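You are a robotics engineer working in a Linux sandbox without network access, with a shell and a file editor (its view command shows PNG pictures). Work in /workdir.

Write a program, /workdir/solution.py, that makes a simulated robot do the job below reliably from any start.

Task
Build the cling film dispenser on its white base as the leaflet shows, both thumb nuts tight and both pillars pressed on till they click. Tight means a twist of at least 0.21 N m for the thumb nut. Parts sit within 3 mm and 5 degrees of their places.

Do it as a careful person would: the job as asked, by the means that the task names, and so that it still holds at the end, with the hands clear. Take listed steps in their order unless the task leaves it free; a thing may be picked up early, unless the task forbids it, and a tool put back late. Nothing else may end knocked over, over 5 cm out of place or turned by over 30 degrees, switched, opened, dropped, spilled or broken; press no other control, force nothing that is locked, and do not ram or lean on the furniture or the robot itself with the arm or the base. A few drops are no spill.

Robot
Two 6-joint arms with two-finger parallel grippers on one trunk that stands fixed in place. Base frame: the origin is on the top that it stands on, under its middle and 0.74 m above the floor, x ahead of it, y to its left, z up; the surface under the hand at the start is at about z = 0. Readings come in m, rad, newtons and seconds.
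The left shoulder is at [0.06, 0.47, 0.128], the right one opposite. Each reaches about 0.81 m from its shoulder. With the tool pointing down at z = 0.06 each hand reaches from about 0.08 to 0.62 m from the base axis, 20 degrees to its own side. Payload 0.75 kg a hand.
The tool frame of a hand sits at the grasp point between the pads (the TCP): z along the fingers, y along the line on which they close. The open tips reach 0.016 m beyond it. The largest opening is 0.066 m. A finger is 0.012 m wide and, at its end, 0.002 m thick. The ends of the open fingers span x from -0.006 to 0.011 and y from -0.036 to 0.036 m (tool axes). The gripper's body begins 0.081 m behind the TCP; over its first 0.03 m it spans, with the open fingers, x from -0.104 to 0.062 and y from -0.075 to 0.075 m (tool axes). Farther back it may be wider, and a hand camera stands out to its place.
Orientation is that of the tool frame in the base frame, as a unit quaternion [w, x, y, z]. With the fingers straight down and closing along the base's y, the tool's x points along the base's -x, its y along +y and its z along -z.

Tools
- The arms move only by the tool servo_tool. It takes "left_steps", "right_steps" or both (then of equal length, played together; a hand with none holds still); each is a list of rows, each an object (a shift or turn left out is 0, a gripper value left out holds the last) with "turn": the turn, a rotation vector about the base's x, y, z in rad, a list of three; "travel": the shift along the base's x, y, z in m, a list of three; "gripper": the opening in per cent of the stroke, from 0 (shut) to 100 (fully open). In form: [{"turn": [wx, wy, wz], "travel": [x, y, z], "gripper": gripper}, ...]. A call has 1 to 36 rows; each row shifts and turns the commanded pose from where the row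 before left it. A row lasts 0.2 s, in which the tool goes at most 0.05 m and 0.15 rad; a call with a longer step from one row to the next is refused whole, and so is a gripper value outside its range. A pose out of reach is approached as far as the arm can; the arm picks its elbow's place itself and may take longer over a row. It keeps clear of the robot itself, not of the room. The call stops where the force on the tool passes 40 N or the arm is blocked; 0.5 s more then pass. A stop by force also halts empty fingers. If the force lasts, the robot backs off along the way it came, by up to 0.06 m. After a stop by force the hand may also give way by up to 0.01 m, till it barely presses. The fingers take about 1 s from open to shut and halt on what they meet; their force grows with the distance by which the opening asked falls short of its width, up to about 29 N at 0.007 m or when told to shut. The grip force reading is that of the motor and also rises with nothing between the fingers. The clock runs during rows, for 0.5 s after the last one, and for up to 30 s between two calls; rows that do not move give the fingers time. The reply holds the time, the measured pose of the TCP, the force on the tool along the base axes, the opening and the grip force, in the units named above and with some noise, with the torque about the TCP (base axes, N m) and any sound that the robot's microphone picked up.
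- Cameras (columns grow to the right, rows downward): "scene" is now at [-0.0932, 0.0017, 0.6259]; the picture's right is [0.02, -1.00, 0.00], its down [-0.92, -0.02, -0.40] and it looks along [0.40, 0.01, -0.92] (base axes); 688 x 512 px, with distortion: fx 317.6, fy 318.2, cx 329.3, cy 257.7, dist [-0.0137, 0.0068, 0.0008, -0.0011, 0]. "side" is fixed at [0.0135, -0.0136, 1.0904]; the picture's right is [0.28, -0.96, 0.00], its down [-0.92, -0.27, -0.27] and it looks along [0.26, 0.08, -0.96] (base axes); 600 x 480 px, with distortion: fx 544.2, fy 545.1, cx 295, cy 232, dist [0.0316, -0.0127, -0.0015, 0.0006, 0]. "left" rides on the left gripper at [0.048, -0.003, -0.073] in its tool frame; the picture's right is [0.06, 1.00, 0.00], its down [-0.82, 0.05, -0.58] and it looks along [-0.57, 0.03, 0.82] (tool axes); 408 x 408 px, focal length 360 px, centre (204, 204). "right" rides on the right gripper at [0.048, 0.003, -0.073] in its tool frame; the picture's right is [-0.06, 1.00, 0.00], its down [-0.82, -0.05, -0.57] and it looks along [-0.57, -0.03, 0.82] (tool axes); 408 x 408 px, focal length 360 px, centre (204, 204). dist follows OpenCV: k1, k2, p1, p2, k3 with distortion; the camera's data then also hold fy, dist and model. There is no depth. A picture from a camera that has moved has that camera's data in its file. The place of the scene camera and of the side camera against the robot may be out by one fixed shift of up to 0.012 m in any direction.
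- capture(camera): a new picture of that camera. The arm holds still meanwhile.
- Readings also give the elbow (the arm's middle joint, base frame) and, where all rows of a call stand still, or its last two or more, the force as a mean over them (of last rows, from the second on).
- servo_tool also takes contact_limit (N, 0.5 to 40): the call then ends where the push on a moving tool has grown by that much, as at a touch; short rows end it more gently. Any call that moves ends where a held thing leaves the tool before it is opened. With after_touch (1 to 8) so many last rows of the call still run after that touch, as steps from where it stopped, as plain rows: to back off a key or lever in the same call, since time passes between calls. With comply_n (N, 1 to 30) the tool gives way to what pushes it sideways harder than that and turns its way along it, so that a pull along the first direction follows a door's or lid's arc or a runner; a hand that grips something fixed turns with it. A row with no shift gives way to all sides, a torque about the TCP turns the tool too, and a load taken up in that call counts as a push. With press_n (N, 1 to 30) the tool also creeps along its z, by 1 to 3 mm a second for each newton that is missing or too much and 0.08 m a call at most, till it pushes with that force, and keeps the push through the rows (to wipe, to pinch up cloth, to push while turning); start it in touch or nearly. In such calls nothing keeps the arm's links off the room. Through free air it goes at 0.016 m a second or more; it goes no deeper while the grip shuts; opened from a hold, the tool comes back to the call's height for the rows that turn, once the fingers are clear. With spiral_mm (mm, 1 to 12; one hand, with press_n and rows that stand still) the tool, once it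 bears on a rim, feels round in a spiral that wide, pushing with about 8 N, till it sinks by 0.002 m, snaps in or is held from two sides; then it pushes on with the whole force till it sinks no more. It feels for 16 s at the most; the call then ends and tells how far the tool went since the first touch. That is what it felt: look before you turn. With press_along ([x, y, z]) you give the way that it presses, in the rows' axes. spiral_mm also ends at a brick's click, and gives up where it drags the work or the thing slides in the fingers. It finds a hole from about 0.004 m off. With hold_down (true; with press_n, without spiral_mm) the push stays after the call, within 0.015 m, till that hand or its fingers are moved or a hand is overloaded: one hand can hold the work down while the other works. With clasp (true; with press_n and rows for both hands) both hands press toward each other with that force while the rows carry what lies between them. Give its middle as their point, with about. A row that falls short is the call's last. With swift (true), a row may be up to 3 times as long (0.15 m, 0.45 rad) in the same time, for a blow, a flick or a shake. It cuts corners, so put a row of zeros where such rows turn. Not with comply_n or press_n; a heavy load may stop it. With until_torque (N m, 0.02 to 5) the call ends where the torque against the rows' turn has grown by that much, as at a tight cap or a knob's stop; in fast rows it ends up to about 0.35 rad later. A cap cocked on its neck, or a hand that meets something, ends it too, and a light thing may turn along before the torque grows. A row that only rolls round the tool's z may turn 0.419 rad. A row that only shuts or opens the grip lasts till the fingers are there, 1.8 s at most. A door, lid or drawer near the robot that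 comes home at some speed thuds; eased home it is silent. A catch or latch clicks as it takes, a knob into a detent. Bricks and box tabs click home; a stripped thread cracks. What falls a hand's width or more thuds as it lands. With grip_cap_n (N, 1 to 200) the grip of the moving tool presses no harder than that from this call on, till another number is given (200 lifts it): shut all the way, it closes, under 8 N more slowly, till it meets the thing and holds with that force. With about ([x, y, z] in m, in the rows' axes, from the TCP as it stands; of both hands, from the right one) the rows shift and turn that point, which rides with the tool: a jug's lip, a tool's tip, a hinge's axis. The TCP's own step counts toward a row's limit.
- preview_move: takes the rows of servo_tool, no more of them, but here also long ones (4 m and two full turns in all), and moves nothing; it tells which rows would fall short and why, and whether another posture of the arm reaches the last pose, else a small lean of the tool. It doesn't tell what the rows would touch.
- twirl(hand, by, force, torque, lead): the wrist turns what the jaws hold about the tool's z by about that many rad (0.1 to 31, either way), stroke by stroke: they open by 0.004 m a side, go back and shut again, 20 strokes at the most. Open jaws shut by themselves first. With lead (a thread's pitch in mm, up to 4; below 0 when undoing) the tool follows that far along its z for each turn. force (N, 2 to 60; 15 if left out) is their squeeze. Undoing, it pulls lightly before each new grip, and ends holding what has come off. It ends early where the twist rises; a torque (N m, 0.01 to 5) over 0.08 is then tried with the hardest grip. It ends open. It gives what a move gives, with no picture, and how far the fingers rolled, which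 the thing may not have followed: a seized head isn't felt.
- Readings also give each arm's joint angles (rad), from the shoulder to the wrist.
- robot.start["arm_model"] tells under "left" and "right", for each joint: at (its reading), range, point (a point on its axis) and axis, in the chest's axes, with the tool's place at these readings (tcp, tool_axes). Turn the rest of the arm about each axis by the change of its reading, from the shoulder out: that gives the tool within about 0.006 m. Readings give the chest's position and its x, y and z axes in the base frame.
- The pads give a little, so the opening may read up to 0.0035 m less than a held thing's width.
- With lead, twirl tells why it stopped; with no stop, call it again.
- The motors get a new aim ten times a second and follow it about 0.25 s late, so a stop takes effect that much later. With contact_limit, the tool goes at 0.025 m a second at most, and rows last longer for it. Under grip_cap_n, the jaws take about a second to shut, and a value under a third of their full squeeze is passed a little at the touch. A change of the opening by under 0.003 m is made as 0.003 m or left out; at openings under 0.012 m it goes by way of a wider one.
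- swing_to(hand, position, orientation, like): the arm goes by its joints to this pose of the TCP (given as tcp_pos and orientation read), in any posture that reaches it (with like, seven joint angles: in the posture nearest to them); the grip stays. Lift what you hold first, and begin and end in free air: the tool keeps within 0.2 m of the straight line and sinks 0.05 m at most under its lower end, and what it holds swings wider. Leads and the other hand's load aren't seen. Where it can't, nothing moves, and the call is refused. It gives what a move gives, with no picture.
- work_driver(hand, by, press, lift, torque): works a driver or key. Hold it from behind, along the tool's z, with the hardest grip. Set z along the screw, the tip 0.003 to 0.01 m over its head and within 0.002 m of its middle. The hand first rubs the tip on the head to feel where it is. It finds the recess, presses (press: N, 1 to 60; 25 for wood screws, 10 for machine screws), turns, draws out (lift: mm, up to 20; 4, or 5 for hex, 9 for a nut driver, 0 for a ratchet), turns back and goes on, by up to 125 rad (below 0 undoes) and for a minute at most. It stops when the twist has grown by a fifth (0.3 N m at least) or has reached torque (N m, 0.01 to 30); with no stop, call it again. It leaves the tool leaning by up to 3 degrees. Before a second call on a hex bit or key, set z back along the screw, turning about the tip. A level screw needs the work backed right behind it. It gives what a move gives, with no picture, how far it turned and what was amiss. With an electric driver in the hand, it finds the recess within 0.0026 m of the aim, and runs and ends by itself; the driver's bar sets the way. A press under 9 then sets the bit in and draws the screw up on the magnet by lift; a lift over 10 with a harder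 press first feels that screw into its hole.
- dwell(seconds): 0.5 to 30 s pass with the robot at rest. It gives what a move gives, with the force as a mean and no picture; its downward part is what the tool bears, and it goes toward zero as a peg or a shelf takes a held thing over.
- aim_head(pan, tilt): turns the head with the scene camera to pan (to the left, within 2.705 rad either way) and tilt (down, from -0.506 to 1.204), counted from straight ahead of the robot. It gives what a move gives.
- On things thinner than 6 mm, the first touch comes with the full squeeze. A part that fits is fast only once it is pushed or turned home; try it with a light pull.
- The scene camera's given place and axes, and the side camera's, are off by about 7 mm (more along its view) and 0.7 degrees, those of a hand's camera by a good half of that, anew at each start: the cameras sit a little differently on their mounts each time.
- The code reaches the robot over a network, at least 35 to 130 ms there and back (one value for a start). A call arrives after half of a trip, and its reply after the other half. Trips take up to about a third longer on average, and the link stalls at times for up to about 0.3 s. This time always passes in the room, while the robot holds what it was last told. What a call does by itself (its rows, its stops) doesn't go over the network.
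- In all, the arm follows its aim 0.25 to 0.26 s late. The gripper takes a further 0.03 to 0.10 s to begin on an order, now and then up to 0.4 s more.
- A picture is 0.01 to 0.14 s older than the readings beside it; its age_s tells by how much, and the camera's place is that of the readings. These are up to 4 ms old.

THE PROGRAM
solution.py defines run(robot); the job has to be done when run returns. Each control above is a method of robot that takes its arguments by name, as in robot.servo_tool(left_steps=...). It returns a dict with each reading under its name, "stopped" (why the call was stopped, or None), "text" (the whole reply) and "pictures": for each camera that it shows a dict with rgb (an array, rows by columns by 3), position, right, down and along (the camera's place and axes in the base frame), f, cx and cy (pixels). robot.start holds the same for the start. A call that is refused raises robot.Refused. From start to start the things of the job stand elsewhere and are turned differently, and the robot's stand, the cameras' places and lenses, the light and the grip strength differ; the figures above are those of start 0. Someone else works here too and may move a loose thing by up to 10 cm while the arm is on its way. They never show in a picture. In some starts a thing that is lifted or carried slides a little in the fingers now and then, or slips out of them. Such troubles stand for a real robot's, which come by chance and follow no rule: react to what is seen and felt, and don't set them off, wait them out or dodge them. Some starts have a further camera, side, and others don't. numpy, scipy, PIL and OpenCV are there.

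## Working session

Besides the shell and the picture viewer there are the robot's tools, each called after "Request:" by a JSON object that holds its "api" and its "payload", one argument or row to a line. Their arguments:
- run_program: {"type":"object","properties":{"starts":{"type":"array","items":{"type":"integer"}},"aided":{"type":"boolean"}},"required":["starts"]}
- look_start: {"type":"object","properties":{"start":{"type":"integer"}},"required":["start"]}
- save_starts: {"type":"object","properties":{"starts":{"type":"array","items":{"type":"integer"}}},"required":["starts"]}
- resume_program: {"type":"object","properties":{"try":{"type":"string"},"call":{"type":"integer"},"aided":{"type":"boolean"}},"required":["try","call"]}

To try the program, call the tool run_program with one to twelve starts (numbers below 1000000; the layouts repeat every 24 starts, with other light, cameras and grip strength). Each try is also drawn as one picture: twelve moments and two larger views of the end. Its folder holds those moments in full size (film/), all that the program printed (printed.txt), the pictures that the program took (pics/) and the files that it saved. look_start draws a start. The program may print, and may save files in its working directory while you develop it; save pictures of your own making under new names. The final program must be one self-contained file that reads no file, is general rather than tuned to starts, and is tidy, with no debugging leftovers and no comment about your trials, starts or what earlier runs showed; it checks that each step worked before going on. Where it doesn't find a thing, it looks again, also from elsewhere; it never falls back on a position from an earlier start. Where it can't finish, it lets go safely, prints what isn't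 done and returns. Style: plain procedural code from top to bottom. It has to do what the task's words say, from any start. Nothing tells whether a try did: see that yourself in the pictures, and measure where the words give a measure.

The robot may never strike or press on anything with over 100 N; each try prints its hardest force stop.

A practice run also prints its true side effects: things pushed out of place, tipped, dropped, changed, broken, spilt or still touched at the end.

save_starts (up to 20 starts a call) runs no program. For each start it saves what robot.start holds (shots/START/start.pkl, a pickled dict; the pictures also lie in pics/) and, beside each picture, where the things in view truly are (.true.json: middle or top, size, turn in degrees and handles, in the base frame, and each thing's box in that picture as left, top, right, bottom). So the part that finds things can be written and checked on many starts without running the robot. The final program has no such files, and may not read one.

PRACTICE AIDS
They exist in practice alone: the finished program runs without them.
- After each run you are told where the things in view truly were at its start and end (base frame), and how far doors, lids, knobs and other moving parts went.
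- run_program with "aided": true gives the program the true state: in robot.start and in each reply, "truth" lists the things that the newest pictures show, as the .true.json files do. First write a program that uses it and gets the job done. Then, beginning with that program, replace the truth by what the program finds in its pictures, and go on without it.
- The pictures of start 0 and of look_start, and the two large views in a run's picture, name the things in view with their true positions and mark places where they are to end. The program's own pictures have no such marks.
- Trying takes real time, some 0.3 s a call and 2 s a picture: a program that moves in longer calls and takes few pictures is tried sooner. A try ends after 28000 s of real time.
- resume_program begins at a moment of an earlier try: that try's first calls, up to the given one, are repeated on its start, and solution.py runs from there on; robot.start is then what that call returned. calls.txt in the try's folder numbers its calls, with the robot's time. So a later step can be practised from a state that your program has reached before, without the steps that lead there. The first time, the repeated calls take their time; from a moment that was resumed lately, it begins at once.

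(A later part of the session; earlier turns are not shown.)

```bash
cd /workdir && cat src/a_geom* src/devlog* src/b_shapes* src/c_vision*
```

```text
import cv2
import numpy as np
from scipy.spatial import ConvexHull
from scipy.spatial.transform import Rotation

MM = 0.001
DEG = np.pi / 180


# ---------------------------------------------------------------- poses

def rot(vector):
    return cv2.Rodrigues(np.asarray(vector, float))[0]


def rotvec(matrix):
    return Rotation.from_matrix(matrix).as_rotvec()


def pose(position=(0, 0, 0), axes=np.eye(3)):
    T = np.eye(4)
    T[:3, :3], T[:3, 3] = axes, position
    return T


def flat(x, y, z=0.0, yaw=0.0):
    return pose((x, y, z), rot((0, 0, yaw)))


def inv(T):
    return pose(-T[:3, :3].T @ T[:3, 3], T[:3, :3].T)


def apply(T, points):
    return np.asarray(points, float) @ T[:3, :3].T + T[:3, 3]


def nudged(T, step):
    """T shifted by step[:3] and turned about its own origin by step[3:], in the outer axes."""
    return pose(T[:3, 3] + step[:3], rot(step[3:]) @ T[:3, :3])


def gap(goal, T):
    return np.r_[goal[:3, 3] - T[:3, 3], rotvec(goal[:3, :3] @ T[:3, :3].T)]


def raised(T, height):
    return pose(T[:3, 3] + (0, 0, height), T[:3, :3])


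def yaw_of(T):
    return np.arctan2(T[1, 0], T[0, 0])


def wrap(angle):
    return (angle + np.pi) % (2 * np.pi) - np.pi


def norm(vector):
    return float(np.linalg.norm(vector))


# ---------------------------------------------------------------- shapes
# A shape is a list of pieces: convex solids, and rims (closed lines drawn on a face).

def solid(points, colour):
    points = np.asarray(points, float) * MM
    planes = np.unique(np.round(ConvexHull(points).equations, 6), axis=0)
    return {'points': points, 'planes': planes, 'colour': colour}


def rim(points, colour):
    return {'points': np.asarray(points, float) * MM, 'planes': None, 'colour': colour}


def block(xs, ys, zs):
    return [(x, y, z) for x in xs for y in ys for z in zs]


def turned(profile, x=0.0, y=0.0, sides=24):
    """Points of an upright round body from (radius, height) pairs."""
    angles = np.arange(sides) * 2 * np.pi / sides
    return np.array([(x + r * np.cos(a), y + r * np.sin(a), z) for r, z in profile for a in angles])


def lying(profile, sides=24):
    """The same with its axis along x."""
    return turned(profile, sides=sides)[:, [2, 0, 1]]


def moved(shape, T):
    pieces = []
    for piece in shape:
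        planes = None if piece['planes'] is None else piece['planes'] @ inv(T)
        pieces.append({'points': apply(T, piece['points']), 'planes': planes, 'colour': piece['colour']})
    return pieces

import pickle, time, traceback, builtins
LOG, CALLS, IMS, TRACE = [], [], [], []
def print(*a):
    s = ' '.join(map(str, a)); TRACE.append(s)
    if s.startswith(('Not done', 'The disp', 'Trace', 'A move')): builtins.print(s)
class Spy:
    def __init__(s, robot): s.r = robot; s.start = robot.start; s.Refused = robot.Refused; CALLS.append(('start', {}, robot.start))
    def __getattr__(s, name):
        def f(**kw):
            r = getattr(s.r, name)(**kw); CALLS.append((name, kw, r))
            extra = [x for x in r['text'].split('\n') if not x.startswith(('time', 'left_', 'right_', 'chest', 'head', 'left joints', 'right joints', 'taken'))]
            if extra: print('   >>', len(CALLS) - 1, name, extra)
            return r
        return f
def SHOW(view, tag):
    IMS.append((len(CALLS) - 1, tag, dict(view, rgb=np.clip(view['rgb'], 0, 255).astype(np.uint8))))
def dump(cell=None):
    open('trace.txt', 'w').write('\n'.join(TRACE) + '\n')
    if cell:
        cell = dict(cell, robot=None, arms={k: dict(a, robot=None) for k, a in cell['arms'].items()})
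    pickle.dump((CALLS, LOG, IMS, cell), open('log.pkl', 'wb'))

# The base's frame: middle of its top face, x away from the robot, y to the left. Sizes in mm.
STUD, PEG, WALL_Y = (56.5, 138.0), (-67.1, 68.0), 90.0
SLOTS = {'roller': 21.1, 'rod': 53.1}


def base_shape():
    shape = [solid(block((-123.5, 123.5), (-164, 164), (-10.3, 0)), 'pale'),
             rim(turned([(31.05, 0)], PEG[0], sides=48), 'line')]
    for s in (-1, 1):
        for x, y in ((110.5, 60.15), (-107.5, 148.1)):
            shape.append(solid(turned([(5.7, 0), (5.7, 0.8), (3.4, 2)], x, s * y), 'grey'))
        for x in (STUD[0] - 45, STUD[0] + 45):
            shape.append(solid(turned([(2.9, 0), (2.9, 8.4), (1.5, 11)], x, s * STUD[1]), 'grey'))
        shape.append(solid(turned([(3.9, 0), (3.9, 20.4), (3.1, 21.2)], STUD[0], s * STUD[1]), 'grey'))
        shape.append(solid(turned([(4.9, 0), (4.9, 11.3), (3.5, 13.7)], PEG[0], s * PEG[1]), 'grey'))
    return shape


def bracket_shape():
    """Origin under the middle of the wall, x along the wall, y toward the foot."""
    shape = [solid(block((-60, 60), (-3, 63), (0, 6)), 'green'), solid(block((-66, 66), (-3, 3), (0, 63)), 'green')]
    cuts = [-66, -57.9, -48.3, -25.9, -16.3, 16.3, 25.9, 48.3, 57.9, 66]
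    for a, b in zip(cuts[::2], cuts[1::2]):
        top = block((a + 2, b - 2), (-3, 3), (78,))
        shape.append(solid(block((a, b), (-3, 3), (58, 74.5)) + top, 'green'))
    return shape + [rim(turned([(r, 6)], x, 45), 'bore') for x, r in ((-45, 3.5), (0, 4.55), (45, 3.5))]


def ring_shape():
    """Origin in the middle of the underside, x through the ears."""
    shape = []
    for k in range(24):
        angles = (k + np.array([-0.05, 0.5, 1.05])) * np.pi / 12
        shape.append(solid([(r * np.cos(a), r * np.sin(a), z) for r in (40, 50) for a in angles for z in (0, 8)], 'green'))
    for s in (-1, 1):
        shape += [solid(block((45 * s, 81 * s), (-13, 13), (0, 8)), 'green'), rim(turned([(4.7, 8)], PEG[1] * s), 'bore')]
    return shape


def nut_shape():
    ribs = [solid(turned([(2.4, 7.3), (2.4, 18.3)], x, y, 10), 'black') for x, y, _ in turned([(12.6, 0)], sides=8)]
    return [solid(turned([(14.05, 7), (14.05, 19)], sides=32), 'black'), rim(turned([(4.2, 19)]), 'hole')] + ribs


def finger_shape(width):
    tip = [(x, y, 16) for x in (-0.4, 9.5) for y in (0.1, 1.7)]
    root = [(22.6, -2.4, -44), (22.6, 25.7, -44), (-21.3, 5.9, -44), (-21.3, 25.7, -44)]
    return [solid([(x, s * (y + width / 2 / MM), z) for x, y, z in tip + root], 'dark') for s in (-1, 1)]


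def fixtures_shape():
    """The feet of the two arms and of the camera pole, in the robot's frame."""
    shape = [solid(turned([(52, 0), (52, 25)], sides=12), 'dark')]
    for y in (-470, 470):
        shape += [solid(turned([(radius, 0), (radius, top)], 60, y, 12), 'dark') for radius, top in ((108, 20), (70, 160))]
    return shape


SHAPES = {
    'base': base_shape(),
    'robot': fixtures_shape(),
    'bracket': bracket_shape(),
    'ring': ring_shape(),
    'nut': nut_shape(),
    'pillar': [solid(turned([(10, 0), (10, 45)]), 'orange'), solid(turned([(4, 44), (4, 55), (2.2, 58)]), 'orange')],
    'rod': [solid(lying([(6.5, -88.5), (6.5, 88.5)]), 'red')],
    'roller': [solid(lying([(12, -82), (12, 82)]), 'white')]
    + [solid(lying([(14, 82 * s), (17, 85.3 * s), (17, 87 * s)]), 'white') for s in (-1, 1)],
    'film': [solid(lying([(30, -77.3), (30, 77.3)], 48), 'white')],
    'pole': [solid(turned([(34, 0), (34, 400)], sides=12), 'dark')],
    'leaflet': [solid(block((0, 4), (-210, 210), (0,)) + block((130, 134), (-210, 210), (265,)), 'pale')],
}


# ---------------------------------------------------------------- pictures

LIGHT = ('pale', 'white')


def colour_score(rgb, colour):
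    """How much a pixel looks like that colour; a rise of 1 is a clear contrast."""
    r, g, b = rgb[..., 0], rgb[..., 1], rgb[..., 2]
    total = r + g + b + 25
    if colour == 'green':
        return np.clip(((g - (r + b) / 2) / total - 0.01) / 0.11, 0, 1.1)
    if colour in ('orange', 'red'):
        return np.clip(((r - g) / total - 0.02) / 0.17, 0, 1.1 if colour == 'orange' else 2)
    if colour == 'pale':
        return (r - b) / total / 0.12 + np.log(total) / 1.5
    if colour == 'white':
        return np.log(np.minimum(r, b) + 10) / 0.35
    if colour == 'black':
        return -(rgb.max(-1) - rgb.min(-1)) / total / 0.1 - np.log(total) / 0.8
    if colour in ('bore', 'grey'):
        return -np.log(total) / 0.2 - 8 * colour_score(rgb, 'green')
    return -np.log(total) / 0.2


def colour_mask(rgb, colour):
    """The pixels of that colour in a picture that is balanced on the base's white."""
    r, g, b = rgb[..., 0], rgb[..., 1], rgb[..., 2]
    total = r + g + b + 25
    if colour == 'green':
        return (g - (r + b) / 2) / total > 0.065
    if colour == 'orange':
        return ((r - g) / total > 0.115) & ((g - b) / total > 0.035)
    if colour == 'red':
        return ((r - g) / total > 0.11) & ((g - b) / total < 0.05)
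    if colour == 'black':
        return (b < 125) & (np.abs(b - r) < 12 + 0.14 * b) & (np.abs(g - r) < 10 + 0.1 * b)
    return (np.minimum(r, b) > 115) & (np.abs(b - r) / total < 0.06)


def make_view(picture, T, balance=1.0):
    rgb = cv2.GaussianBlur(picture['rgb'].astype(np.float32), (0, 0), 0.7) * np.float32(balance)
    return {'rgb': rgb, 'T': T, 'focal': np.array([picture['f'], picture.get('fy', picture['f'])]),
            'centre': np.array([picture['cx'], picture['cy']]) - 0.5, 'dist': picture.get('dist'),
            'hidden': np.zeros(rgb.shape[:2], np.uint8)}


def stated_pose(picture):
    u, _, v = np.linalg.svd(np.array([picture['right'], picture['down'], picture['along']]).T)
    return pose(picture['position'], u @ v)


def project(view, points):
    p = (points - view['T'][:3, 3]) @ view['T'][:3, :3]
    xy = p[..., :2] / np.maximum(p[..., 2:], 0.005)
    if view['dist'] is not None:
        k1, k2, p1, p2 = view['dist'][:4]
        x, y = xy[..., 0], xy[..., 1]
        r2 = np.minimum(x * x + y * y, 3.0)
        scale = 1 + k1 * r2 + k2 * r2 * r2
        xy = np.stack([x * scale + 2 * p1 * x * y + p2 * (r2 + 2 * x * x),
                       y * scale + p1 * (r2 + 2 * y * y) + 2 * p2 * x * y], -1)
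    return xy * view['focal'] + view['centre']


def sample(image, pixels):
    pixels = pixels.astype(np.float32)
    return cv2.remap(image, pixels[..., 0], pixels[..., 1], cv2.INTER_LINEAR, borderMode=cv2.BORDER_REPLICATE)


def in_sight(view, pixels):
    height, width = view['hidden'].shape
    u, v = np.round(pixels[..., 0]).astype(int), np.round(pixels[..., 1]).astype(int)
    inside = (u >= 1) & (u < width - 1) & (v >= 1) & (v < height - 1)
    return inside & (view['hidden'][np.clip(v, 0, height - 1), np.clip(u, 0, width - 1)] == 0)


def silhouette(view, pieces, grow=0):
    image = np.zeros_like(view['hidden'])
    for piece in pieces:
        if piece['planes'] is not None:
            corners = np.clip(project(view, piece['points']), -4000, 4000)
            cv2.fillConvexPoly(image, cv2.convexHull(np.round(corners * 8).astype(np.int32)), 1, shift=3)
    return cv2.dilate(image, np.ones((2 * grow + 1,) * 2, np.uint8))


def ray_entry(planes, eye, rays):
    """Where each ray enters a convex solid, in ray lengths; infinite if it misses."""
    slope = rays @ planes[:, :3].T
    reach = -(planes[:, :3] @ eye + planes[:, 3]) / np.where(slope == 0, 1e-12, slope)
    enter = np.where(slope < 0, reach, -np.inf).max(1)
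    leave = np.where(slope >= 0, reach, np.inf).min(1)
    return np.where((enter < leave) & (leave > 0), enter, np.inf)


def outline(view, shape, T, others=()):
    """Visible points on the shape's outline: place in the shape, outward normal in the picture, colour."""
    points, normals, colours = [], [], []
    eye, axes = view['T'][:3, 3], view['T'][:3, :3]
    for piece in shape:
        world = apply(T, piece['points'])
        depth = (world - eye) @ axes[:, 2]
        if depth.max() < 0.02:
            continue
        pixels = project(view, world)
        a = cv2.convexHull(pixels.astype(np.float32), returnPoints=False)[:, 0]
        b = np.roll(a, -1)
        along = pixels[b] - pixels[a]
        length = np.linalg.norm(along, axis=1) * (np.minimum(depth[a], depth[b]) > 0.02) + 1e-9
        ends = np.cumsum(length)
        if ends[-1] < 6:
            continue
        spacing = 2.5 if piece['colour'] == 'bore' else 5
        at = np.linspace(0, ends[-1], int(np.clip(ends[-1] / spacing, 12, 500)), endpoint=False) + 0.2
        edge = np.searchsorted(ends, at)
        share = 1 - (ends[edge] - at) / length[edge]
        share = share * depth[a[edge]] / (share * depth[a[edge]] + (1 - share) * depth[b[edge]])
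        points.append(piece['points'][a[edge]] * (1 - share[:, None]) + piece['points'][b[edge]] * share[:, None])
        normals.append(np.c_[along[edge, 1], -along[edge, 0]] / length[edge, None])
        colours += [piece['colour']] * len(edge)
    if not points:
        return np.zeros((0, 3)), np.zeros((0, 2)), np.array([], str)
    points, normals, colours = np.vstack(points), np.vstack(normals), np.array(colours)
    keep = in_sight(view, project(view, apply(T, points)))
    points, normals, colours = points[keep], normals[keep], colours[keep]
    rays = apply(T, points) - eye
    rays += normals @ axes[:, :2].T * (rays @ axes[:, 2:]) * 1.2 / view['focal'][0]
    keep = np.ones(len(points), bool)
    for piece in moved(shape, T) + list(others):
        if piece['planes'] is not None:
            entry = ray_entry(piece['planes'], eye, rays)
            alike = np.isin(colours, LIGHT) if piece['colour'] in LIGHT else colours == piece['colour']
            keep &= (entry > 0.985) & (~alike | np.isinf(entry))
    return points[keep], normals[keep], colours[keep]


def find_edges(view, pixels, normals, colours, span):
    """Along each normal, the offset of the best edge with the right colour inside, and how clear it is."""
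    offsets = np.arange(-span - 2, span + 3, dtype=float)
    lines = pixels[:, None] + normals[:, None] * offsets[None, :, None]
    side = normals[:, None, ::-1] * (1, -1)
    rgb = sum(sample(view['rgb'], lines + k * side) for k in (-1, 0, 1)) / 3
    strength = np.linalg.norm(rgb[:, 3:-1] - rgb[:, 1:-3], axis=2)
    contrast = np.zeros_like(strength)
    for colour in set(colours):
        rows = colours == colour
        score = colour_score(rgb[rows], colour)
        contrast[rows] = score[:, :-4] - score[:, 4:]
        if colour == 'line':
            contrast[rows] = score[:, 2:-2] - np.maximum(score[:, :-4], score[:, 4:])
            strength[rows] = 30 * np.maximum(score[:, 2:-2] - (score[:, :-4] + score[:, 4:]) / 2, 0)
    free = in_sight(view, lines)
    contrast = np.clip(contrast, 0, 1) * (free[:, :-4] & free[:, 4:])
    left, middle, right = strength[:, :-2], strength[:, 1:-1], strength[:, 2:]
    clear = np.minimum(middle / 14, 1) * contrast[:, 1:-1] * ((middle >= left) & (middle > right))
    best = np.argmax(clear * middle ** 0.3 / (1 + (offsets[3:-3] / span) ** 2), axis=1)
    pick = np.arange(len(best)), best
    bend = np.minimum(left[pick] - 2 * middle[pick] + right[pick], -1e-6)
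    return offsets[3:-3][best] + np.clip(0.5 * (left[pick] - right[pick]) / bend, -0.5, 0.5), clear[pick]


def fit(view, shape, guess, sigma, others=(), span=12, start=None):
    """The pose near the guess at which the shape's outline lies on the picture's edges.

    Gives the pose, the share of the outline that was found, and the information matrix of the edges."""
    T = guess if start is None else start
    prior = np.diag(1 / np.square(sigma)) if np.ndim(sigma) == 1 else np.linalg.inv(sigma)
    spans = [max(3, int(round(span * 0.7 ** k))) for k in range(12) if span * 0.7 ** k > 1.4]
    for width in spans:
        points, normals, colours = outline(view, shape, T, others)
        if len(points) < 10:
            return guess, 0.0, np.zeros((6, 6))
        pixels = project(view, apply(T, points))
        offset, clear = find_edges(view, pixels, normals, colours, width)
        edges = pixels + normals * offset[:, None]
        slopes = np.stack([np.sum((project(view, apply(nudged(T, 1e-5 * e), points)) - pixels) * normals, 1)
                           for e in np.eye(6)], 1) / 1e-5
        for scale in (0.7, 0.4, 0.25, 0.25):
            miss = np.sum((edges - project(view, apply(T, points))) * normals, 1)
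            weight = clear ** 2 / (1 + (miss / (scale * width)) ** 2) ** 2 / max(1.0, width / 4) ** 2
            information = slopes.T @ (slopes * weight[:, None])
            T = nudged(T, np.linalg.solve(information + prior, slopes.T @ (weight * miss) + prior @ gap(guess, T)))
    view['last'] = (points, normals, colours, edges, clear, miss, T)  # DEV
    return T, float(np.mean((clear > 0.3) & (np.abs(miss) < 1.3))), information


def search(view, shape, rests, inside, around, spots):
    """Slides the shape's silhouette over a colour map near each spot, in each pose it can rest in.

    Gives the best pose and its score: the share filled, less a part of what spills over the outline."""
    def slide(T, reach):
        pixels = project(view, apply(T, corners))
        x, y = np.clip(pixels.min(0) - 4, 0, 2000).astype(int)
        right, bottom = np.minimum(pixels.max(0) + 6, inside.shape[::-1]).astype(int)
        if min(right - x, bottom - y) < 12:
            return -1.0, T
        patch = dict(view, centre=view['centre'] - (x, y), hidden=view['hidden'][y:bottom, x:right])
        body = silhouette(patch, moved(shape, T))
        border = cv2.dilate(body, np.ones((7, 7), np.uint8)) - cv2.dilate(body, np.ones((3, 3), np.uint8))
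        window = np.s_[y:bottom + 2 * reach, x:right + 2 * reach]
        filled, spilt = [cv2.matchTemplate(image[window], np.float32(stamp / (stamp.sum() + 1)), cv2.TM_CCORR)
                         for image, stamp in zip(padded[reach], (body, border))]
        score = filled - 0.6 * spilt
        _, best, _, at = cv2.minMaxLoc(score)
        here = project(view, T[:3, 3])
        slopes = (project(view, T[:3, 3] + MM * np.eye(3)[:2]) - here).T / MM
        return best, nudged(T, np.r_[np.linalg.solve(slopes, np.subtract(at, reach)), np.zeros(4)])

    corners = np.vstack([piece['points'] for piece in shape])
    padded = {reach: [np.pad(np.float32(image), reach) for image in (inside, around)] for reach in (6, 32)}
    tries = []
    for spot in spots:
        u, v = np.round(project(view, np.r_[spot, rests[0][2, 3]])).astype(int)
        if u > -20 and v > -20 and (around[max(v - 32, 0):v + 32, max(u - 32, 0):u + 32] > 0).sum() > 25:
            tries += [slide(pose((*spot, 0)) @ rest, 32) for rest in rests]
    tries.sort(key=lambda entry: -entry[0])
    tries = [entry for entry in tries if min(norm(entry[1][:2, 3] - spot) for spot in spots) < 0.06]
    return max([slide(slide(T, 6)[1], 6) for _, T in tries[:8]], key=lambda entry: entry[0], default=(0.0, rests[0]))
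```

```bash
cd /workdir && cat src/d_arm.py src/e_scene.py
```

```text
# ---------------------------------------------------------------- arm model

JOINTS = [0, 1, 3, 4, 5, 6]
SAG = np.array([0, 1.9, 1.5, 14, 6, 0]) * 1e-3
FRICTION = np.array([3.0, 5.2, 8.0, 3.0, 3.0, 3.2]) * 1e-3
LOAD_FRICTION = np.array([0, 0.9, 0, 0, 0, 0]) * 1e-3
# What calibration estimates: the arm's foot (6), the zeros of the last five joints, the camera's seat (6).
ERROR_SIGMA = np.array([15, 15, 2, 3, 3, 30, 7, 7, 45, 45, 70, 0.6, 0.6, 1.0, 3, 3, 3]) * 1e-3
FULL_OPENING, HAND_LENGTH, EASY_REACH, CRUISE = 0.066, 0.2, 0.572, 0.19


def make_arm(robot, side):
    start = robot.start
    model = start['arm_model'][side]
    axes = np.array(model['axis'])[JOINTS]
    u, _, v = np.linalg.svd(np.array(model['tool_axes']).T)
    tcp = pose(np.add(model['tcp'], start['chest position']), u @ v)
    arm = {'robot': robot, 'side': side, 'at': np.array(model['at'])[JOINTS], 'tool': tcp,
           'axes': axes / np.linalg.norm(axes, axis=1)[:, None], 'range': np.array(model['range'])[JOINTS],
           'points': np.array(model['point'])[JOINTS] + start['chest position'],
           'seat': inv(tcp) @ stated_pose(start['pictures'][side]), 'sightings': [],
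           'hand': np.sign(axes[0, 2]), 'trim': np.zeros(6), 'width': start[side + '_width'], 'held': None, 'heard': '', 'shunned': []}
    arm['q'], arm['aim'] = arm['at'], tcp
    set_errors(arm, np.zeros(ERROR_SIGMA.size))
    return arm


def set_errors(arm, errors):
    shoulder = pose(arm['points'][1])
    arm['errors'], arm['zeros'] = errors, np.r_[0, errors[6:11]]
    arm['foot'] = nudged(shoulder, errors[:6]) @ inv(shoulder)
    arm['camera'] = nudged(arm['seat'], errors[11:])


def chain(arm, q):
    """The tool's pose as the readings give it, its Jacobian, and gravity's torque on each joint."""
    T, axes, points = np.eye(4), np.zeros((6, 3)), np.zeros((6, 3))
    for j in range(6):
        axes[j], points[j] = T[:3, :3] @ arm['axes'][j], apply(T, arm['points'][j])
        R = rot(arm['axes'][j] * (q[j] - arm['at'][j]))
        T = T @ pose(arm['points'][j] - R @ arm['points'][j], R)
    T = T @ arm['tool']
    masses = np.triu(np.tile([0.0, 0.9, 0.9, 0.4, 0.8, 0.0], (6, 1)))
    centres = np.vstack([points[0], (points[1] + points[2]) / 2, points[3:], points[5]])
    levers = masses @ centres - masses.sum(1)[:, None] * points
    load = 9.81 * (levers[:, 0] * axes[:, 1] - levers[:, 1] * axes[:, 0])
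    return T, np.vstack([np.cross(axes, T[:3, 3] - points).T, axes.T]), load


def tool(arm, q=None):
    """Where the tool truly is, now or at these joint readings."""
    return arm['foot'] @ chain(arm, (arm['q'] if q is None else q) + arm['zeros'])[0]


def wrist_offset(arm, T):
    return apply(T, (0, 0, -HAND_LENGTH)) - apply(arm['foot'], arm['points'][1])


def solve(arm, goal, q=None):
    """Joint readings that put the tool at the goal, near q or in the usual posture; None if there are none."""
    if q is None:
        x, y, _ = wrist_offset(arm, goal)
        azimuth = np.arctan2(y, x)
        roll = wrap(azimuth - np.arctan2(-goal[1, 0], -goal[0, 0]))
        q = np.array([arm['hand'] * azimuth, 0.3, 1.4, 0, 1.5, arm['hand'] * roll])
    goal = inv(arm['foot']) @ goal
    for _ in range(30):
        T, J, _ = chain(arm, q + arm['zeros'])
        miss = gap(goal, T)
        if np.abs(miss).max() < 2e-5:
            return q if ((q > arm['range'][:, 0] + 0.05) & (q < arm['range'][:, 1] - 0.05)).all() else None
        step = np.linalg.solve(J.T @ J + 1e-7 * np.eye(6), J.T @ miss)
        q = q + step / max(1.0, np.abs(step).max() / 0.4)
    return None


def read(arm, reply):
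    """Takes over a reply's readings; the tool's position sharpens the coarse joint angles."""
    side = arm['side']
    q = np.array(reply[side + '_joint angles'])[JOINTS]
    T, J, _ = chain(arm, q)
    A = np.vstack([np.eye(6) / 0.35e-3, J[:3] / 0.08e-3])
    b = np.r_[np.zeros(6), (reply[side + '_tcp_pos'] - T[:3, 3]) / 0.08e-3]
    arm['q'], arm['width'] = q + np.linalg.lstsq(A, b, rcond=None)[0], reply[side + '_width']
    arm['reply'] = reply
    arm['heard'] += ' '.join(line for line in reply['text'].splitlines() if line.startswith('heard'))
    return reply


def pointing(position, yaw=0.0, lean=(0, 0, 0)):
    """The tool pointing down with its camera looking toward yaw, then leaned by a rotation vector."""
    return pose(position, rot(lean) @ rot((0, 0, yaw)) @ np.diag([-1.0, 1.0, -1.0]))


# ---------------------------------------------------------------- motion

def aim_for(arm, q, way):
    """The pose to command so that the soft joints get to q, each moving the given way (-1, 0 or 1)."""
    load = chain(arm, q)[2]
    return nudged(chain(arm, q - SAG * load + way * (FRICTION + LOAD_FRICTION * np.abs(load)))[0], arm['trim'])


def play(arm, aims, opening=None, **options):
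    """Commands these poses, one row each; false if the arm was stopped."""
    rows, last = [], arm['aim']
    for aim in aims:
        step = gap(aim, last)
        parts = int(max(norm(step[:3]) / 0.045, norm(step[3:]) / 0.14)) + 1
        rows += [{'travel': list(step[:3] / parts), 'turn': list(step[3:] / parts)} for _ in range(parts)]
        last = aim
    if opening is not None:
        rows[0]['gripper'] = float(np.clip(100 * opening / FULL_OPENING, 0, 100))
    for first in range(0, len(rows), 36):
        reply = read(arm, arm['robot'].servo_tool(**{arm['side'] + '_steps': rows[first:first + 36]}, **options))
        if reply['stopped']:
            print('STOPPED', reply['stopped'])  # DEV
            arm['aim'] = chain(arm, arm['q'])[0]
            return False
    arm['aim'] = last
    return True


def follow(arm, path, opening=None, learn=0.6, wait=False):
    """Runs along a path of joint angles, then slackens the joints so that they stay put."""
    steps = np.diff([arm['q'], *path], axis=0)
    ways = np.sign(steps) * (np.abs(steps) > 2e-4)
    aims = [aim_for(arm, q, way) for q, way in zip(path, ways)]
    done = play(arm, aims[:wait] * 2 + aims + aims[-1:] + [aim_for(arm, path[-1], 0)], opening)
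    LOG.append(('follow', arm['side'], path[-1] - steps.sum(0), path[-1], arm['q'], ways[-1], arm['trim'].copy(), learn, len(steps)))  # DEV
    if done:
        short = chain(arm, arm['q'])[1] @ ((path[-1] - arm['q']) * np.abs(ways[-1]))
        arm['trim'] += learn * np.clip(short, -0.015, 0.015)
    return done


def line(arm, q, goal, speed, end=None):
    """Joint angles along a straight line from q to the goal, with a soft start and stop; None if out of reach."""
    end = solve(arm, goal, q) if end is None else end
    if end is None:
        return None
    start, path = tool(arm, q), []
    step = gap(goal, start)
    rows = int(max(norm(step[:3]) / (0.2 * speed), np.abs(end - q).max() / 0.12) * 1.4) + 2
    ramp = 1 - np.cos(np.pi * np.arange(1, rows + 1) / (rows + 0.6))
    for share in ramp / ramp[-1]:
        between = q + share * (end - q)
        T = nudged(start, step * share)
        if np.abs(end - q).max() > 0.8:
            T[:3, :3] = tool(arm, between)[:3, :3]
        exact = solve(arm, T, between)
        path.append(between if exact is None else exact)
    return path


def move(arm, goal, speed=0.08, opening=None, learn=0.5):
    path = line(arm, arm['q'], goal, speed)
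    return path is not None and follow(arm, path, opening, learn)


def aloft(arm, T, tucked=False):
    """The pose at cruising height, drawn into easy reach; tucked, also away from the leaflet and the pole."""
    T = raised(T, max(0.0, CRUISE - T[2, 3]))
    if tucked:
        T[0, 3] = np.clip(T[0, 3], 0.2, 0.39)
    wrist = wrist_offset(arm, T)
    T[:2, 3] -= wrist[:2] * max(0.0, 1 - np.sqrt(EASY_REACH ** 2 - wrist[2] ** 2) / norm(wrist[:2]))
    return T


def travel(arm, goal, opening=None):
    """Goes up, across at cruising height, and down to the goal."""
    here, q, path = tool(arm), arm['q'], []
    step = gap(goal, here)
    if norm(step[:2]) < 0.035 and norm(step[3:]) < 0.25:
        return move(arm, goal, opening=opening)
    legs = [aloft(arm, here), aloft(arm, here, True), aloft(arm, goal, True), aloft(arm, goal), goal]
    for number, leg in enumerate(legs):
        if number == 4 or np.abs(gap(leg, tool(arm, q))).max() > 0.012:
            part = line(arm, q, leg, 0.18, solve(arm, leg) if number == 2 else None)
            if part is None:
                return False
            path, q = path + part, part[-1]
    return follow(arm, path, opening)


def settle(arm, goal, side=0.5 * MM, height=1.5 * MM, angle=0.6 * DEG, point=(0, 0, 0), tries=10):
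    """Pulses single joints till a point of the tool is that near its goal."""
    tolerance, urge = np.array([side, side, height, angle, angle, angle]), np.zeros(6)
    for attempt in range(tries + 1):
        here = tool(arm) @ pose(point)
        miss = gap(goal @ pose(point), here) / tolerance
        if max(norm(miss[:2]), abs(miss[2]), norm(miss[3:])) < 1 + attempt / tries:
            LOG.append(('settle', arm['side'], attempt, miss * tolerance))  # DEV
            return True
        J = chain(arm, arm['q'])[1]
        J[:3] += np.cross(J[3:].T, here[:3, :3] @ point).T
        J /= tolerance[:, None]
        scatter = np.linalg.norm(J, axis=0) * np.array([0.6, 1.5, 2.5, 2.5, 2.5, 2.5]) * 1e-3
        options = []
        for used in np.array(list(np.ndindex(*[2] * 6)))[1:]:
            A = J * used
            step = np.linalg.solve(A.T @ A + 400 * np.eye(6), A.T @ miss)
            options.append((norm(miss - J @ step) ** 2 + 0.5 * norm(scatter * used) ** 2, tuple(step)))
        step, before = np.array(min(options)[1]), arm['q']
        pulse = aim_for(arm, before + step, np.sign(step) * (1 + urge))
        if not play(arm, [pulse, pulse, aim_for(arm, before + step, 0)]):
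            return False
        short = (before + step - arm['q']) * np.abs(np.sign(step))
        stuck = np.abs(arm['q'] - before) < 0.3 * np.abs(step)
        urge = np.clip(urge + 0.3 * short * np.sign(step) / FRICTION + 0.1 * stuck, -0.6, 1.0)
        arm['trim'] += 0.3 * chain(arm, arm['q'])[1] @ np.clip(short, -0.02, 0.02)
    LOG.append(('settle', arm['side'], 99, miss * tolerance))  # DEV
    return False


def set_fingers(arm, opening):
    return play(arm, [arm['aim']] * 3, opening)


def park(arm, opening=None):
    return travel(arm, pointing((0.3, arm['points'][1][1], 0.25)), opening)


def swing(arm, goal):
    """Goes by the joints to a pose in free air; this also makes the commanded pose known."""
    x, y, z, w = Rotation.from_matrix(goal[:3, :3]).as_quat()
    read(arm, arm['robot'].swing_to(hand=arm['side'], position=list(goal[:3, 3]), orientation=[w, x, y, z]))
    arm['aim'], arm['trim'] = goal, np.zeros(6)


# ---------------------------------------------------------------- finding things with the scene camera

BASE_TOP = 10 * MM
COUNTS = {'ring': 1, 'bracket': 2, 'pillar': 2, 'nut': 2, 'rod': 2, 'film': 1, 'roller': 2}
REST_HEIGHT = {'ring': 14, 'bracket': 0, 'pillar': 0, 'nut': 0, 'rod': 26, 'film': 37, 'roller': 26}
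REST_YAWS = {'bracket': range(0, 360, 12), 'pillar': [0], 'nut': [0], 'rod': range(0, 180, 5)}
GLANCES = ((0, 0), (0.35, 0), (-0.35, 0), (0, -0.2))
TABLE_SPOTS = [(x, y) for x in np.arange(0.02, 0.6, 0.08) for y in np.arange(-0.56, 0.57, 0.08)]


def solids(things):
    return [piece for thing in things for piece in moved(SHAPES[thing['kind']], thing['T'])]


def white_balance(view, base):
    """The factors that make the base's face a neutral grey of 200."""
    face = np.array(block(np.linspace(-0.11, 0.11, 15), np.linspace(-0.15, 0.15, 21), [0]))
    pixels = project(view, apply(base, face))
    pixels = pixels[in_sight(view, pixels)]
    return 200 / np.percentile(sample(view['rgb'], pixels[None])[0], 70, axis=0)


def find_base(picture):
    """The base's pose, and the scene camera's error and white balance as the base shows them; or None."""
    stated = stated_pose(picture)
    view = make_view(picture, stated)
    red, blue = view['rgb'][..., 0], view['rgb'][..., 2]
    pale = ((red > 0.85 * blue) & (red > 0.6 * np.percentile(red, 98))).astype(np.float32)
    rests = [flat(0, 0, BASE_TOP, yaw * DEG) for yaw in range(-18, 19, 6)]
    score, guess = search(view, SHAPES['base'][:1], rests, pale, pale, [s for s in TABLE_SPOTS if s[0] < 0.4])
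    T, share, _ = fit(view, SHAPES['base'], guess, [0.02, 0.02, 0.015, 0.015, 0.015, 0.1], span=10)
    if score < 0.6 or share < 0.6:
        return None
    base = flat(*T[:2, 3], BASE_TOP, yaw_of(T))
    return base, inv(stated) @ base @ inv(T) @ stated, white_balance(view, T)


def find_leaflet(view, base):
    pale = colour_mask(view['rgb'], 'pale').astype(np.float32) * (1 - silhouette(view, moved(SHAPES['base'], base)))
    guesses = [flat(base[0, 3] + 0.16, base[1, 3] + y) for y in np.arange(-0.24, 0.2, 0.03)]
    fits = [fit(view, SHAPES['leaflet'], guess, [0.02, 0.03, 1e-3, 1e-3, 0.02, 0.1], span=14) for guess in guesses]
    return max(fits, key=lambda entry: entry[1])[0]


def over_base(cell, T):
    x, y, _ = np.abs(apply(inv(cell['base']), T[:3, 3]))
    return x < 0.1235 and y < 0.164


def at_height(T, eye, height):
    """T slid along the line of sight to that height."""
    ray = T[:3, 3] - eye
    return pose(T[:3, 3] + ray * (height - T[2, 3]) / ray[2], T[:3, :3])


def find_things(cell, view, kind):
    """The things of a kind that lie loose and aren't noted yet; places that twice proved empty don't count."""
    shape, found, count = SHAPES[kind], [], missing(cell, kind)
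    known = cell['things'] + [a for a in cell['misses'] if a['kind'] == kind
                              and sum(norm(gap(a['T'], b['T'])[:2]) < 0.012 for b in cell['misses']) > 1]
    colour = shape[0]['colour']
    mask = colour_mask(view['rgb'], colour).astype(np.float32)
    rests = [flat(0, 0, REST_HEIGHT[kind] * MM, yaw * DEG) for yaw in REST_YAWS.get(kind, range(0, 180, 10))]
    while len(found) < count:
        alike = [thing for thing in known + found if thing['kind'] != 'base' or colour in LIGHT]
        taken = silhouette(view, solids(alike), grow=1)
        score, guess = search(view, shape, rests, mask * (1 - 0.75 * taken), mask * (1 - taken), TABLE_SPOTS)
        LOG.append(('search', kind, score))  # DEV
        if score < 0.42:
            break
        if guess[2, 3] < BASE_TOP and over_base(cell, guess):
            guess = at_height(guess, view['T'][:3, 3], BASE_TOP)
        T = fit(view, shape, guess, [0.005, 0.005, 1e-3, 1e-3, 1e-3, 0.1], solids(known + found), span=5)[0]
        found.append({'kind': kind, 'T': T, 'doubt': 1 - score})
    return found


def scene_picture(cell, glance):
    if glance != cell['glance']:
        cell['robot'].aim_head(pan=cell['head'][0] + glance[0], tilt=cell['head'][1] + glance[1])
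        cell['glance'] = glance
    return cell['robot'].capture(camera='scene')['pictures']['scene']


def scene_view(cell, picture):
    return make_view(picture, stated_pose(picture) @ cell['scene_error'], cell['balance'])


def missing(cell, kind):
    return COUNTS[kind] - sum(thing['kind'] == kind for thing in cell['things'])


def survey(cell, wanted):
    """Notes where the loose things lie; looks from other head angles too till the wanted kinds are all found."""
    cell['things'] = [thing for thing in cell['things'] if thing['kind'] not in COUNTS or thing.get('seen')]
    for glance in GLANCES:
        view = scene_view(cell, scene_picture(cell, glance))
        for kind in COUNTS:
            cell['things'] += find_things(cell, view, kind)
        if not any(missing(cell, kind) for kind in wanted):
            break
    print('survey', ' '.join('%s(%d,%d,%d;%.1f)' % (t['kind'][:3], *(t['T'][:2, 3] * 1000), yaw_of(t['T']) / DEG, t['doubt']) for t in cell['things'] if t['kind'] in COUNTS and not t.get('seen')))  # DEV
```

```bash
cd /workdir && cat src/f_hand.py src/g_plan.py
```

```text
# ---------------------------------------------------------------- measuring with the hand cameras

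def hand_view(arm):
    """A new picture from the hand, placed by the calibrated arm, with the fingers masked."""
    picture = arm['robot'].capture(camera=arm['side'])['pictures'][arm['side']]
    view = make_view(picture, arm['camera'])
    view['hidden'] = silhouette(view, finger_shape(arm['width']), grow=4)
    view['T'] = tool(arm) @ arm['camera']
    return view


def best_fit(view, shape, guess, sigma, others, span, steps):
    """The best of several fits, each begun a step away from the guess."""
    fits = [fit(view, shape, guess, sigma, others, span, nudged(guess, np.array(step, float))) for step in steps]
    best = max(fits, key=lambda entry: entry[1])
    fit(view, shape, guess, sigma, others, 3, best[0])  # DEV
    return best


def star(reach, turn=0.0):
    steps = [(0, 0), (reach, 0), (-reach, 0), (0, reach), (0, -reach)][:5 if reach else 1]
    return [(x, y, 0, 0, 0, a) for x, y in steps for a in sorted({0.0, turn, -turn})]


def calibrate(arm, base):
    """Finds the arm's errors that bring all its sightings of the base into agreement."""
    def residuals(errors):
        set_errors(arm, errors)
        return np.concatenate([root @ gap(tool(arm, q) @ arm['camera'] @ seen, base) for q, seen, root in arm['sightings']])

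    errors = arm['errors']
    for _ in range(4):
        miss = residuals(errors)
        J = np.array([(residuals(errors + 1e-6 * e) - miss) / 1e-6 for e in np.eye(errors.size)]).T
        misfit = np.sum(miss.reshape(-1, 6) ** 2, axis=1)
        weight = np.repeat(1 / (1 + misfit / (4 * np.median(misfit) + 20)) ** 2, 6)
        errors = errors - np.linalg.solve(J.T @ (J * weight[:, None]) + np.diag(ERROR_SIGMA ** -2),
                                          J.T @ (weight * miss) + errors / ERROR_SIGMA ** 2)
    set_errors(arm, errors)
    return np.sum(residuals(errors).reshape(-1, 6) ** 2, axis=1)


def sight_base(cell, arm, view, others=()):
    """Measures the base in a hand's picture and sharpens that arm's calibration by it."""
    base, known = cell['base'], len(arm['sightings'])
    steps, span = (star(0.015, 0.07), 30) if known < 2 else (star(0.006), 20) if known < 5 else (star(0), 8)
    doubt = np.array([0.02] * 3 + [0.06] * 3) / (1 if known < 5 else 5)
    T, share, information = best_fit(view, SHAPES['base'], base, doubt, others, span, steps)
    SHOW(view, 'base %.2f' % share)  # DEV
    print('  base', arm['side'], '%.2f' % share, gap(T, base)[:3] * 1000, gap(T, base)[3:] / DEG)  # DEV
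    if share < 0.7:
        return False
    noise = np.linalg.inv(4 * information + 1e-3 * np.eye(6)) + np.diag([0.3 * MM] * 3 + [1.5e-3] * 3) ** 2
    arm['sightings'].append((arm['q'], inv(view['T']) @ T, np.linalg.cholesky(np.linalg.inv(noise)).T))
    arm['misfit'] = calibrate(arm, base)
    view['T'] = tool(arm) @ arm['camera']
    return True


def seat_camera(arm):
    """Finds where the camera sits on the hand from how it sees the fingers."""
    view = make_view(arm['robot'].capture(camera=arm['side'])['pictures'][arm['side']], arm['seat'])
    T, share, _ = best_fit(view, finger_shape(arm['width']), np.eye(4), [3 * MM] * 3 + [6e-3] * 3, (), 30, star(4 * MM))
    SHOW(view, 'fingers %.2f' % share)  # DEV
    if share > 0.7:
        arm['seat'] = pose((-1.1 * MM, 0, 0), rot((0, 2e-3, 0))) @ inv(T) @ arm['seat']
        set_errors(arm, arm['errors'])
    return share > 0.7


def learn_arm(cell, arm):
    """Looks at the base from several sides till the arm's errors are known."""
    sign = np.sign(arm['points'][1][1])
    vantages = [(0.03, 0.09, 0.30, -50, 0), (-0.06, 0.08, 0.22, -130, 8), (0.05, 0.12, 0.20, -80, -8),
                (-0.06, 0.06, 0.21, 0, 10), (0.04, 0.12, 0.21, 50, 0), (-0.07, 0.03, 0.19, -40, -12),
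                (0.05, 0.13, 0.18, 5, 12), (-0.05, 0.1, 0.26, -90, 0), (0.0, 0.1, 0.26, 20, 0)]
    seated = False
    for x, y, distance, yaw, lean in vantages:
        T = pointing((0, 0, 0), sign * yaw * DEG, (0, lean * DEG, 0))
        camera = T @ arm['seat']
        T[:3, 3] = apply(cell['base'], (x, sign * y, 0)) - camera[:3, 2] * distance - camera[:3, 3]
        T[2, 3] = max(T[2, 3], 0.11)
        T[:2, 3] = aloft(arm, T, True)[:2, 3]
        path = line(arm, arm['q'], T, 0.18, solve(arm, T)) if arm['sightings'] else None
        if (follow(arm, path) if path else travel(arm, T, FULL_OPENING)):
            seated = seated or seat_camera(arm)
            if seated and sight_base(cell, arm, hand_view(arm)) and np.sum(arm['misfit'] < 40) >= 7:
                break
    print(arm['side'], 'errors', arm['errors'] * 1000, 'misfit', arm.get('misfit'))  # DEV
    return len(arm['sightings']) >= 5 and park(arm)


def measure(view, kind, guess, sigma, others, steps):
    """The best fit of a thing, its share and its covariance; a nut's ribs are tried in several places."""
    shapes = [moved(SHAPES[kind], flat(0, 0, 0, turn * DEG)) for turn in range(0, 45 if kind == 'nut' else 1, 9)]
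    fits = [best_fit(view, shape, guess, sigma, others, 16, steps) for shape in shapes]
    T, share, information = max(fits, key=lambda entry: entry[1])
    fit(view, shapes[int(np.argmax([f[1] for f in fits]))], guess, sigma, others, 3, T)  # DEV
    return T, share, np.linalg.inv(information + np.linalg.inv(sigma))


def around(cell, thing):
    return solids(other for other in cell['things'] if other is not thing)


def locate(cell, arm, thing, along, across):
    """Measures a resting thing whose place is in doubt by so much; false if it is not there."""
    view, T = hand_view(arm), thing['T']
    axes = np.kron(np.eye(2), flat(0, 0, 0, yaw_of(T))[:3, :3])
    sigma = axes @ np.diag([along, across, 1.2 * MM, 0.007, 0.007, 0.05 if thing['kind'] == 'nut' else 15 * across]) ** 2 @ axes.T
    steps = [axes @ (x * along, y * across, 0, 0, 0, 0) for x, y, *_ in star(1) + [(2, 0), (-2, 0)]]
    found, share, spread = measure(view, thing['kind'], T, sigma, around(cell, thing), steps)
    SHOW(view, 'locate %s %.2f' % (thing['kind'], share))  # DEV
    print('  locate', thing['kind'], '%.2f' % share, gap(found, T)[:3] * 1000, gap(found, T)[3:] / DEG, 'sd', np.diag(spread)[:3] ** .5 * 1000)  # DEV
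    if share < 0.55 or np.diag(spread)[:2].max() > (2.5 * MM) ** 2:
        return False
    thing['T'] = found
    return True


def fit_held(cell, arm, view, doubt, steps):
    """The held thing's pose in the tool, and its share; doubt and steps are in the tool's axes, in mm and degrees."""
    thing, here = arm['held'], tool(arm)
    guess = here @ arm['grasp']
    lever = np.kron(np.eye(2), here[:3, :3])
    lever[:3, 3:] = np.cross(here[:3, :3].T, guess[:3, 3] - here[:3, 3]).T
    lever *= np.repeat((MM, DEG), 3)
    sigma = lever @ np.diag(doubt) ** 2 @ lever.T
    T, share, _ = measure(view, thing['kind'], guess, sigma, around(cell, thing), [lever @ step for step in steps])
    g = np.linalg.solve(lever, gap(T, guess)); print('   fit_held', thing['kind'], doubt[0], '%.2f' % share, g[:3], g[3:], 'w %.1f' % (arm['width'] * 1000))  # DEV
    SHOW(view, 'held %s %s %.2f' % (thing['kind'], doubt[0], share))  # DEV
    return inv(here) @ T, share


def note_grasp(cell, arm):
    """Measures how a thing that has just been gripped lies in the fingers."""
    steps = [(0, y, 0, 0, 0, 0) for y in (0, 0.8, -0.8)]
    grasp, share = fit_held(cell, arm, hand_view(arm), (0.7, 0.6, 0.7, 0.7, 0.7, 1.0), steps)
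    if share > 0.5:
        arm['grasp'] = grasp


def check_grasp(cell, arm, view):
    """Measures the held thing again, since it may have slid or swung between the pads."""
    slides = ((0, 0, 0), (5, 0, 0), (-5, 0, 0), (0, 6, 0), (0, 0, 7), (0, 0, -7), (0, 6, 7), (0, 6, -7))
    grasp, share = fit_held(cell, arm, view, (0.4, 0.25, 0.4, 0.25, 0.4, 0.3), [np.zeros(6)])
    slid, slid_share = fit_held(cell, arm, view, (4, 0.25, 4, 0.25, 5, 0.3), [(x, 0, z, 0, turn, 0) for x, z, turn in slides])
    if slid_share > share + (0.04 if norm(gap(slid, grasp)[:3]) > 2 * MM else 0.12):
        grasp, share = slid, slid_share
        print('SLID', len(CALLS))  # DEV
    if share > 0.5:
        arm['grasp'] = grasp
    arm['held']['T'] = tool(arm) @ arm['grasp']


def in_place(T, seat):
    miss = gap(T, seat)
    return norm(miss[:2]) < 2.6 * MM and abs(miss[2]) < 4.2 * MM and norm(miss[3:]) < 2.5 * DEG


def seated(cell, arm, thing, seat):
    """Looks at a thing that has been let go, from two heights if need be; true if it is seen in its seat."""
    sigma = np.diag([2 * MM, 2 * MM, 3 * MM, 2 * DEG, 2 * DEG, 2 * DEG]) ** 2
    steps = star(3 * MM) + [(0, 0, 7 * MM, *(seat[:3, 1] * tilt * DEG)) for tilt in (-5, 0, 5)] + [(0, 0, 13 * MM, 0, 0, 0)]
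    thing['seen'] = False
    for distance in (0.0, 0.05):
        if distance:
            move(arm, nudged(tool(arm), np.r_[-distance * tool(arm)[:3, 2] + (0, 0, 0.01), np.zeros(3)]))
        view = hand_view(arm)
        T, share, spread = measure(view, thing['kind'], seat, sigma, around(cell, thing), steps)
        SHOW(view, 'seated %s %.2f' % (thing['kind'], share))  # DEV
        print('  seated', thing['kind'], '%.2f' % share, gap(T, seat)[:3] * 1000, gap(T, seat)[3:] / DEG, 'sd', np.diag(spread) ** .5 * 1000)  # DEV
        if share > 0.5:
            thing['T'], thing['seen'] = T, True
            if in_place(T, seat):
                return True
    return False


# ---------------------------------------------------------------- choosing grips

LYING = ('rod', 'roller', 'film')
# In mm: the thickness between the pads, and the way down from the first touch of the seat.
THICKNESS = {'bracket': 6, 'nut': 29, 'pillar': 20, 'ring': 26, 'rod': 13, 'roller': 24, 'film': 60}
ENTRY = {'bracket': 21.2, 'nut': 15.2, 'pillar': 13.7, 'ring': 13, 'rod': 17.5, 'roller': 28, 'film': 10}
# Where the pads meet each thing (mm), and the leans of the hand (degrees) that leave it in the camera's view.
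PAD_POINTS = {'bracket': [(0, 0, 66)], 'nut': [(0, 0, 15)], 'pillar': [(0, 0, 30)], 'ring': [(-64, 0, 5), (64, 0, 5)],
              'rod': [(0, 0, 0), (-25, 0, 0)], 'roller': [(0, 0, 0)], 'film': [(0, 0, -2)]}
LEANS = {'bracket': (0, -10, 10, -20, 20, -28, 28), 'nut': (0, -12, 12, -24, 24), 'pillar': (0, -12, 12, -24, 24),
         'ring': (-8, 8, -16, 16, -24, 24), 'rod': (0, -10, -20, -28), 'roller': (0, -10, -20, -28), 'film': (0, -10, -20, -28)}
PADS, POLE_DISTANCE = pose((0, 0, 6 * MM)), 0.11


def grips(kind):
    """Ways to hold a thing: the tool's pose in the thing's frame, and a cost for holding it off its middle."""
    return [(pointing(np.array(point) * MM, yaw, (0, lean * DEG, 0)) @ inv(PADS), 3.0 * number)
            for number, point in enumerate(PAD_POINTS[kind])
            for yaw in ((0, np.pi) if kind == 'bracket' else (0,)) for lean in LEANS[kind]]


def symmetries(kind):
    """Turns that leave a thing looking the same."""
    if kind in LYING:
        return [flat(0, 0, 0, yaw) @ pose(axes=rot((roll * DEG, 0, 0))) for yaw in (0, np.pi) for roll in (0, -10, 10, -20, 20)]
    return [flat(0, 0, 0, yaw * DEG) for yaw in range(0, 360, {'bracket': 360, 'ring': 180}.get(kind, 15))]


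def upright(thing):
    """The thing's pose with any turn about a lying thing's own axis taken out."""
    T = thing['T']
    if thing['kind'] in LYING:
        return flat(*T[:3, 3], yaw_of(T)) @ pose(axes=rot((0, -np.arcsin(T[2, 0]), 0)))
    return T


def hand_points(opening):
    """Points on the fingers, the camera and the gripper's body, in the tool's frame."""
    points = []
    for finger in finger_shape(opening):
        tip, root = finger['points'][:4], finger['points'][[6, 7, 4, 5]]
        points += [tip + share * (root - tip) for share in np.linspace(0, 1, 13)]
        points += [(tip + share * (root - tip)).mean(0)[None] for share in np.linspace(0, 1, 13)]
    points.append(np.array(block(np.linspace(-104, 62, 15), np.linspace(-75, 75, 13), (-78, -125))) * MM)
    points.append(np.array(block((30, 48, 66), (-22, -7, 7, 22), (-58,))) * MM)
    points.append(np.array(block((-24, 0, 24), np.linspace(-opening / MM / 2 - 28, opening / MM / 2 + 28, 9), (-60,))) * MM)
    return np.vstack(points)


def clearance(points, obstacles):
    least = 3 * points[:, 2].min()
    low, high = points.min(0) - 0.02, points.max(0) + 0.02
    for piece in obstacles:
        if piece['planes'] is not None and (piece['points'].max(0) > low).all() and (piece['points'].min(0) < high).all():
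            least = min(least, (points @ piece['planes'][:, :3].T + piece['planes'][:, 3]).max(1).min())
    return least


def awkwardness(arm, T, points, obstacles):
    """How bad a pose is for the tool that comes down on it; infinite if it won't do."""
    wrist = wrist_offset(arm, raised(T, 0.035))
    stretch, links = norm(wrist), arm['points'][1][:2] + np.linspace(0, 1, 20)[:, None] * wrist[:2]
    q = solve(arm, T) if stretch < 0.592 and np.linalg.norm(links, axis=1).min() > POLE_DISTANCE else None
    if q is None or abs(q[5]) > 2.85:
        return np.inf
    room = min(clearance(apply(raised(T, height), points), obstacles) for height in (0, 0.02, 0.06))
    if room < 0.5 * MM:
        return np.inf
    tilt = np.arccos(min(1.0, -T[2, 2]))
    column = np.linalg.norm(apply(T, points)[:, :2] - links[0], axis=1).min()
    return ((tilt / 0.3) ** 2 + (max(0.0, stretch - 0.55) / 0.02) ** 2 + 0.15 * q[5] ** 2
            + 6 * max(0.0, 1 - room / 0.012) ** 2 + (max(0.0, 0.12 - column) / 0.018) ** 2
            + 1.5 * sum(norm(gap(T, failed) / (1, 1, 1, 10, 10, 10)) < 0.015 for failed in arm['shunned']))


def open_for(kind, spare):
    return min(FULL_OPENING, (THICKNESS[kind] + 2 * spare) * MM)


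def best_turn(arm, kind, T, grip, spare, obstacles):
    """The best of a thing's equal poses for this grip, and its cost."""
    points = hand_points(open_for(kind, spare))
    options = [(awkwardness(arm, T @ turn @ grip, points, obstacles), T @ turn) for turn in symmetries(kind)]
    return min(options, key=lambda entry: entry[0])


def plan_carry(cell, arm, thing, goal):
    """The easiest way for this arm to take a thing to the goal."""
    kind, obstacles = thing['kind'], around(cell, thing) + SHAPES['pole']
    plan = {'cost': np.inf}
    for grip, cost in grips(kind):
        putting, end = best_turn(arm, kind, goal, grip, 2.5, obstacles)
        if cost + putting < plan['cost']:
            taking, start = best_turn(arm, kind, upright(thing), grip, 6, obstacles)
            if cost + putting + taking < plan['cost']:
                plan = {'cost': cost + putting + taking, 'arm': arm, 'thing': thing, 'grip': grip, 'start': start, 'end': end}
    return plan


def is_free(cell, thing, T):
    """Whether the thing has room to stand there."""
    points = np.vstack([piece['points'] for piece in SHAPES[thing['kind']]])
    low, high = points.min(0), points.max(0)
    footprint = block(np.linspace(low[0], high[0], 12), np.linspace(low[1], high[1], 8), (9 * MM, 15 * MM))
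    return clearance(apply(T, footprint), around(cell, thing)) > 5 * MM


def relay_spots(cell, kind):
    """Places on the base that both arms reach, the handiest first."""
    middle = -cell['base'][1, 3]
    if kind == 'bracket':
        spots = [(x, np.clip(middle, -0.09, 0.035)) for x in (0.02, -0.01)]
    else:
        spots = [(-0.1, np.clip(middle, -0.035, 0.035) if abs(middle) < 0.07 else np.sign(middle) * 0.105)]
        spots += [(x, np.clip(middle, -0.035, 0.035)) for x in (-0.1, -0.05, 0.0)]
    return [cell['base'] @ flat(*spot) for spot in spots]


def choose(cell, kind, seat):
    """The next carry: into the seat, or to a relay spot if no one arm does that well; None if there is none."""
    loose = [thing for thing in cell['things'] if thing['kind'] == kind and not thing.get('built')]
    begun = [thing for thing in loose if thing.get('seen') or over_base(cell, thing['T'])]

    def best(goals):
        plans = [plan_carry(cell, arm, thing, goal) for thing in begun or loose
                 for goal in goals(thing)[:1] for arm in cell['arms'].values()]
        return min(plans, key=lambda plan: plan['cost'] + 4 * plan.get('thing', {}).get('doubt', 0), default={'cost': np.inf})

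    plan = best(lambda thing: [seat])
    if (plan['cost'] == np.inf or (plan['cost'] > 9 and not begun)) and kind in ('bracket', 'nut', 'pillar'):
        relay = best(lambda thing: [spot for spot in relay_spots(cell, kind) if is_free(cell, thing, spot)])
        if relay['cost'] + 5 < plan['cost']:
            plan = dict(relay, relay=True)
    return plan if plan['cost'] < np.inf else None
```

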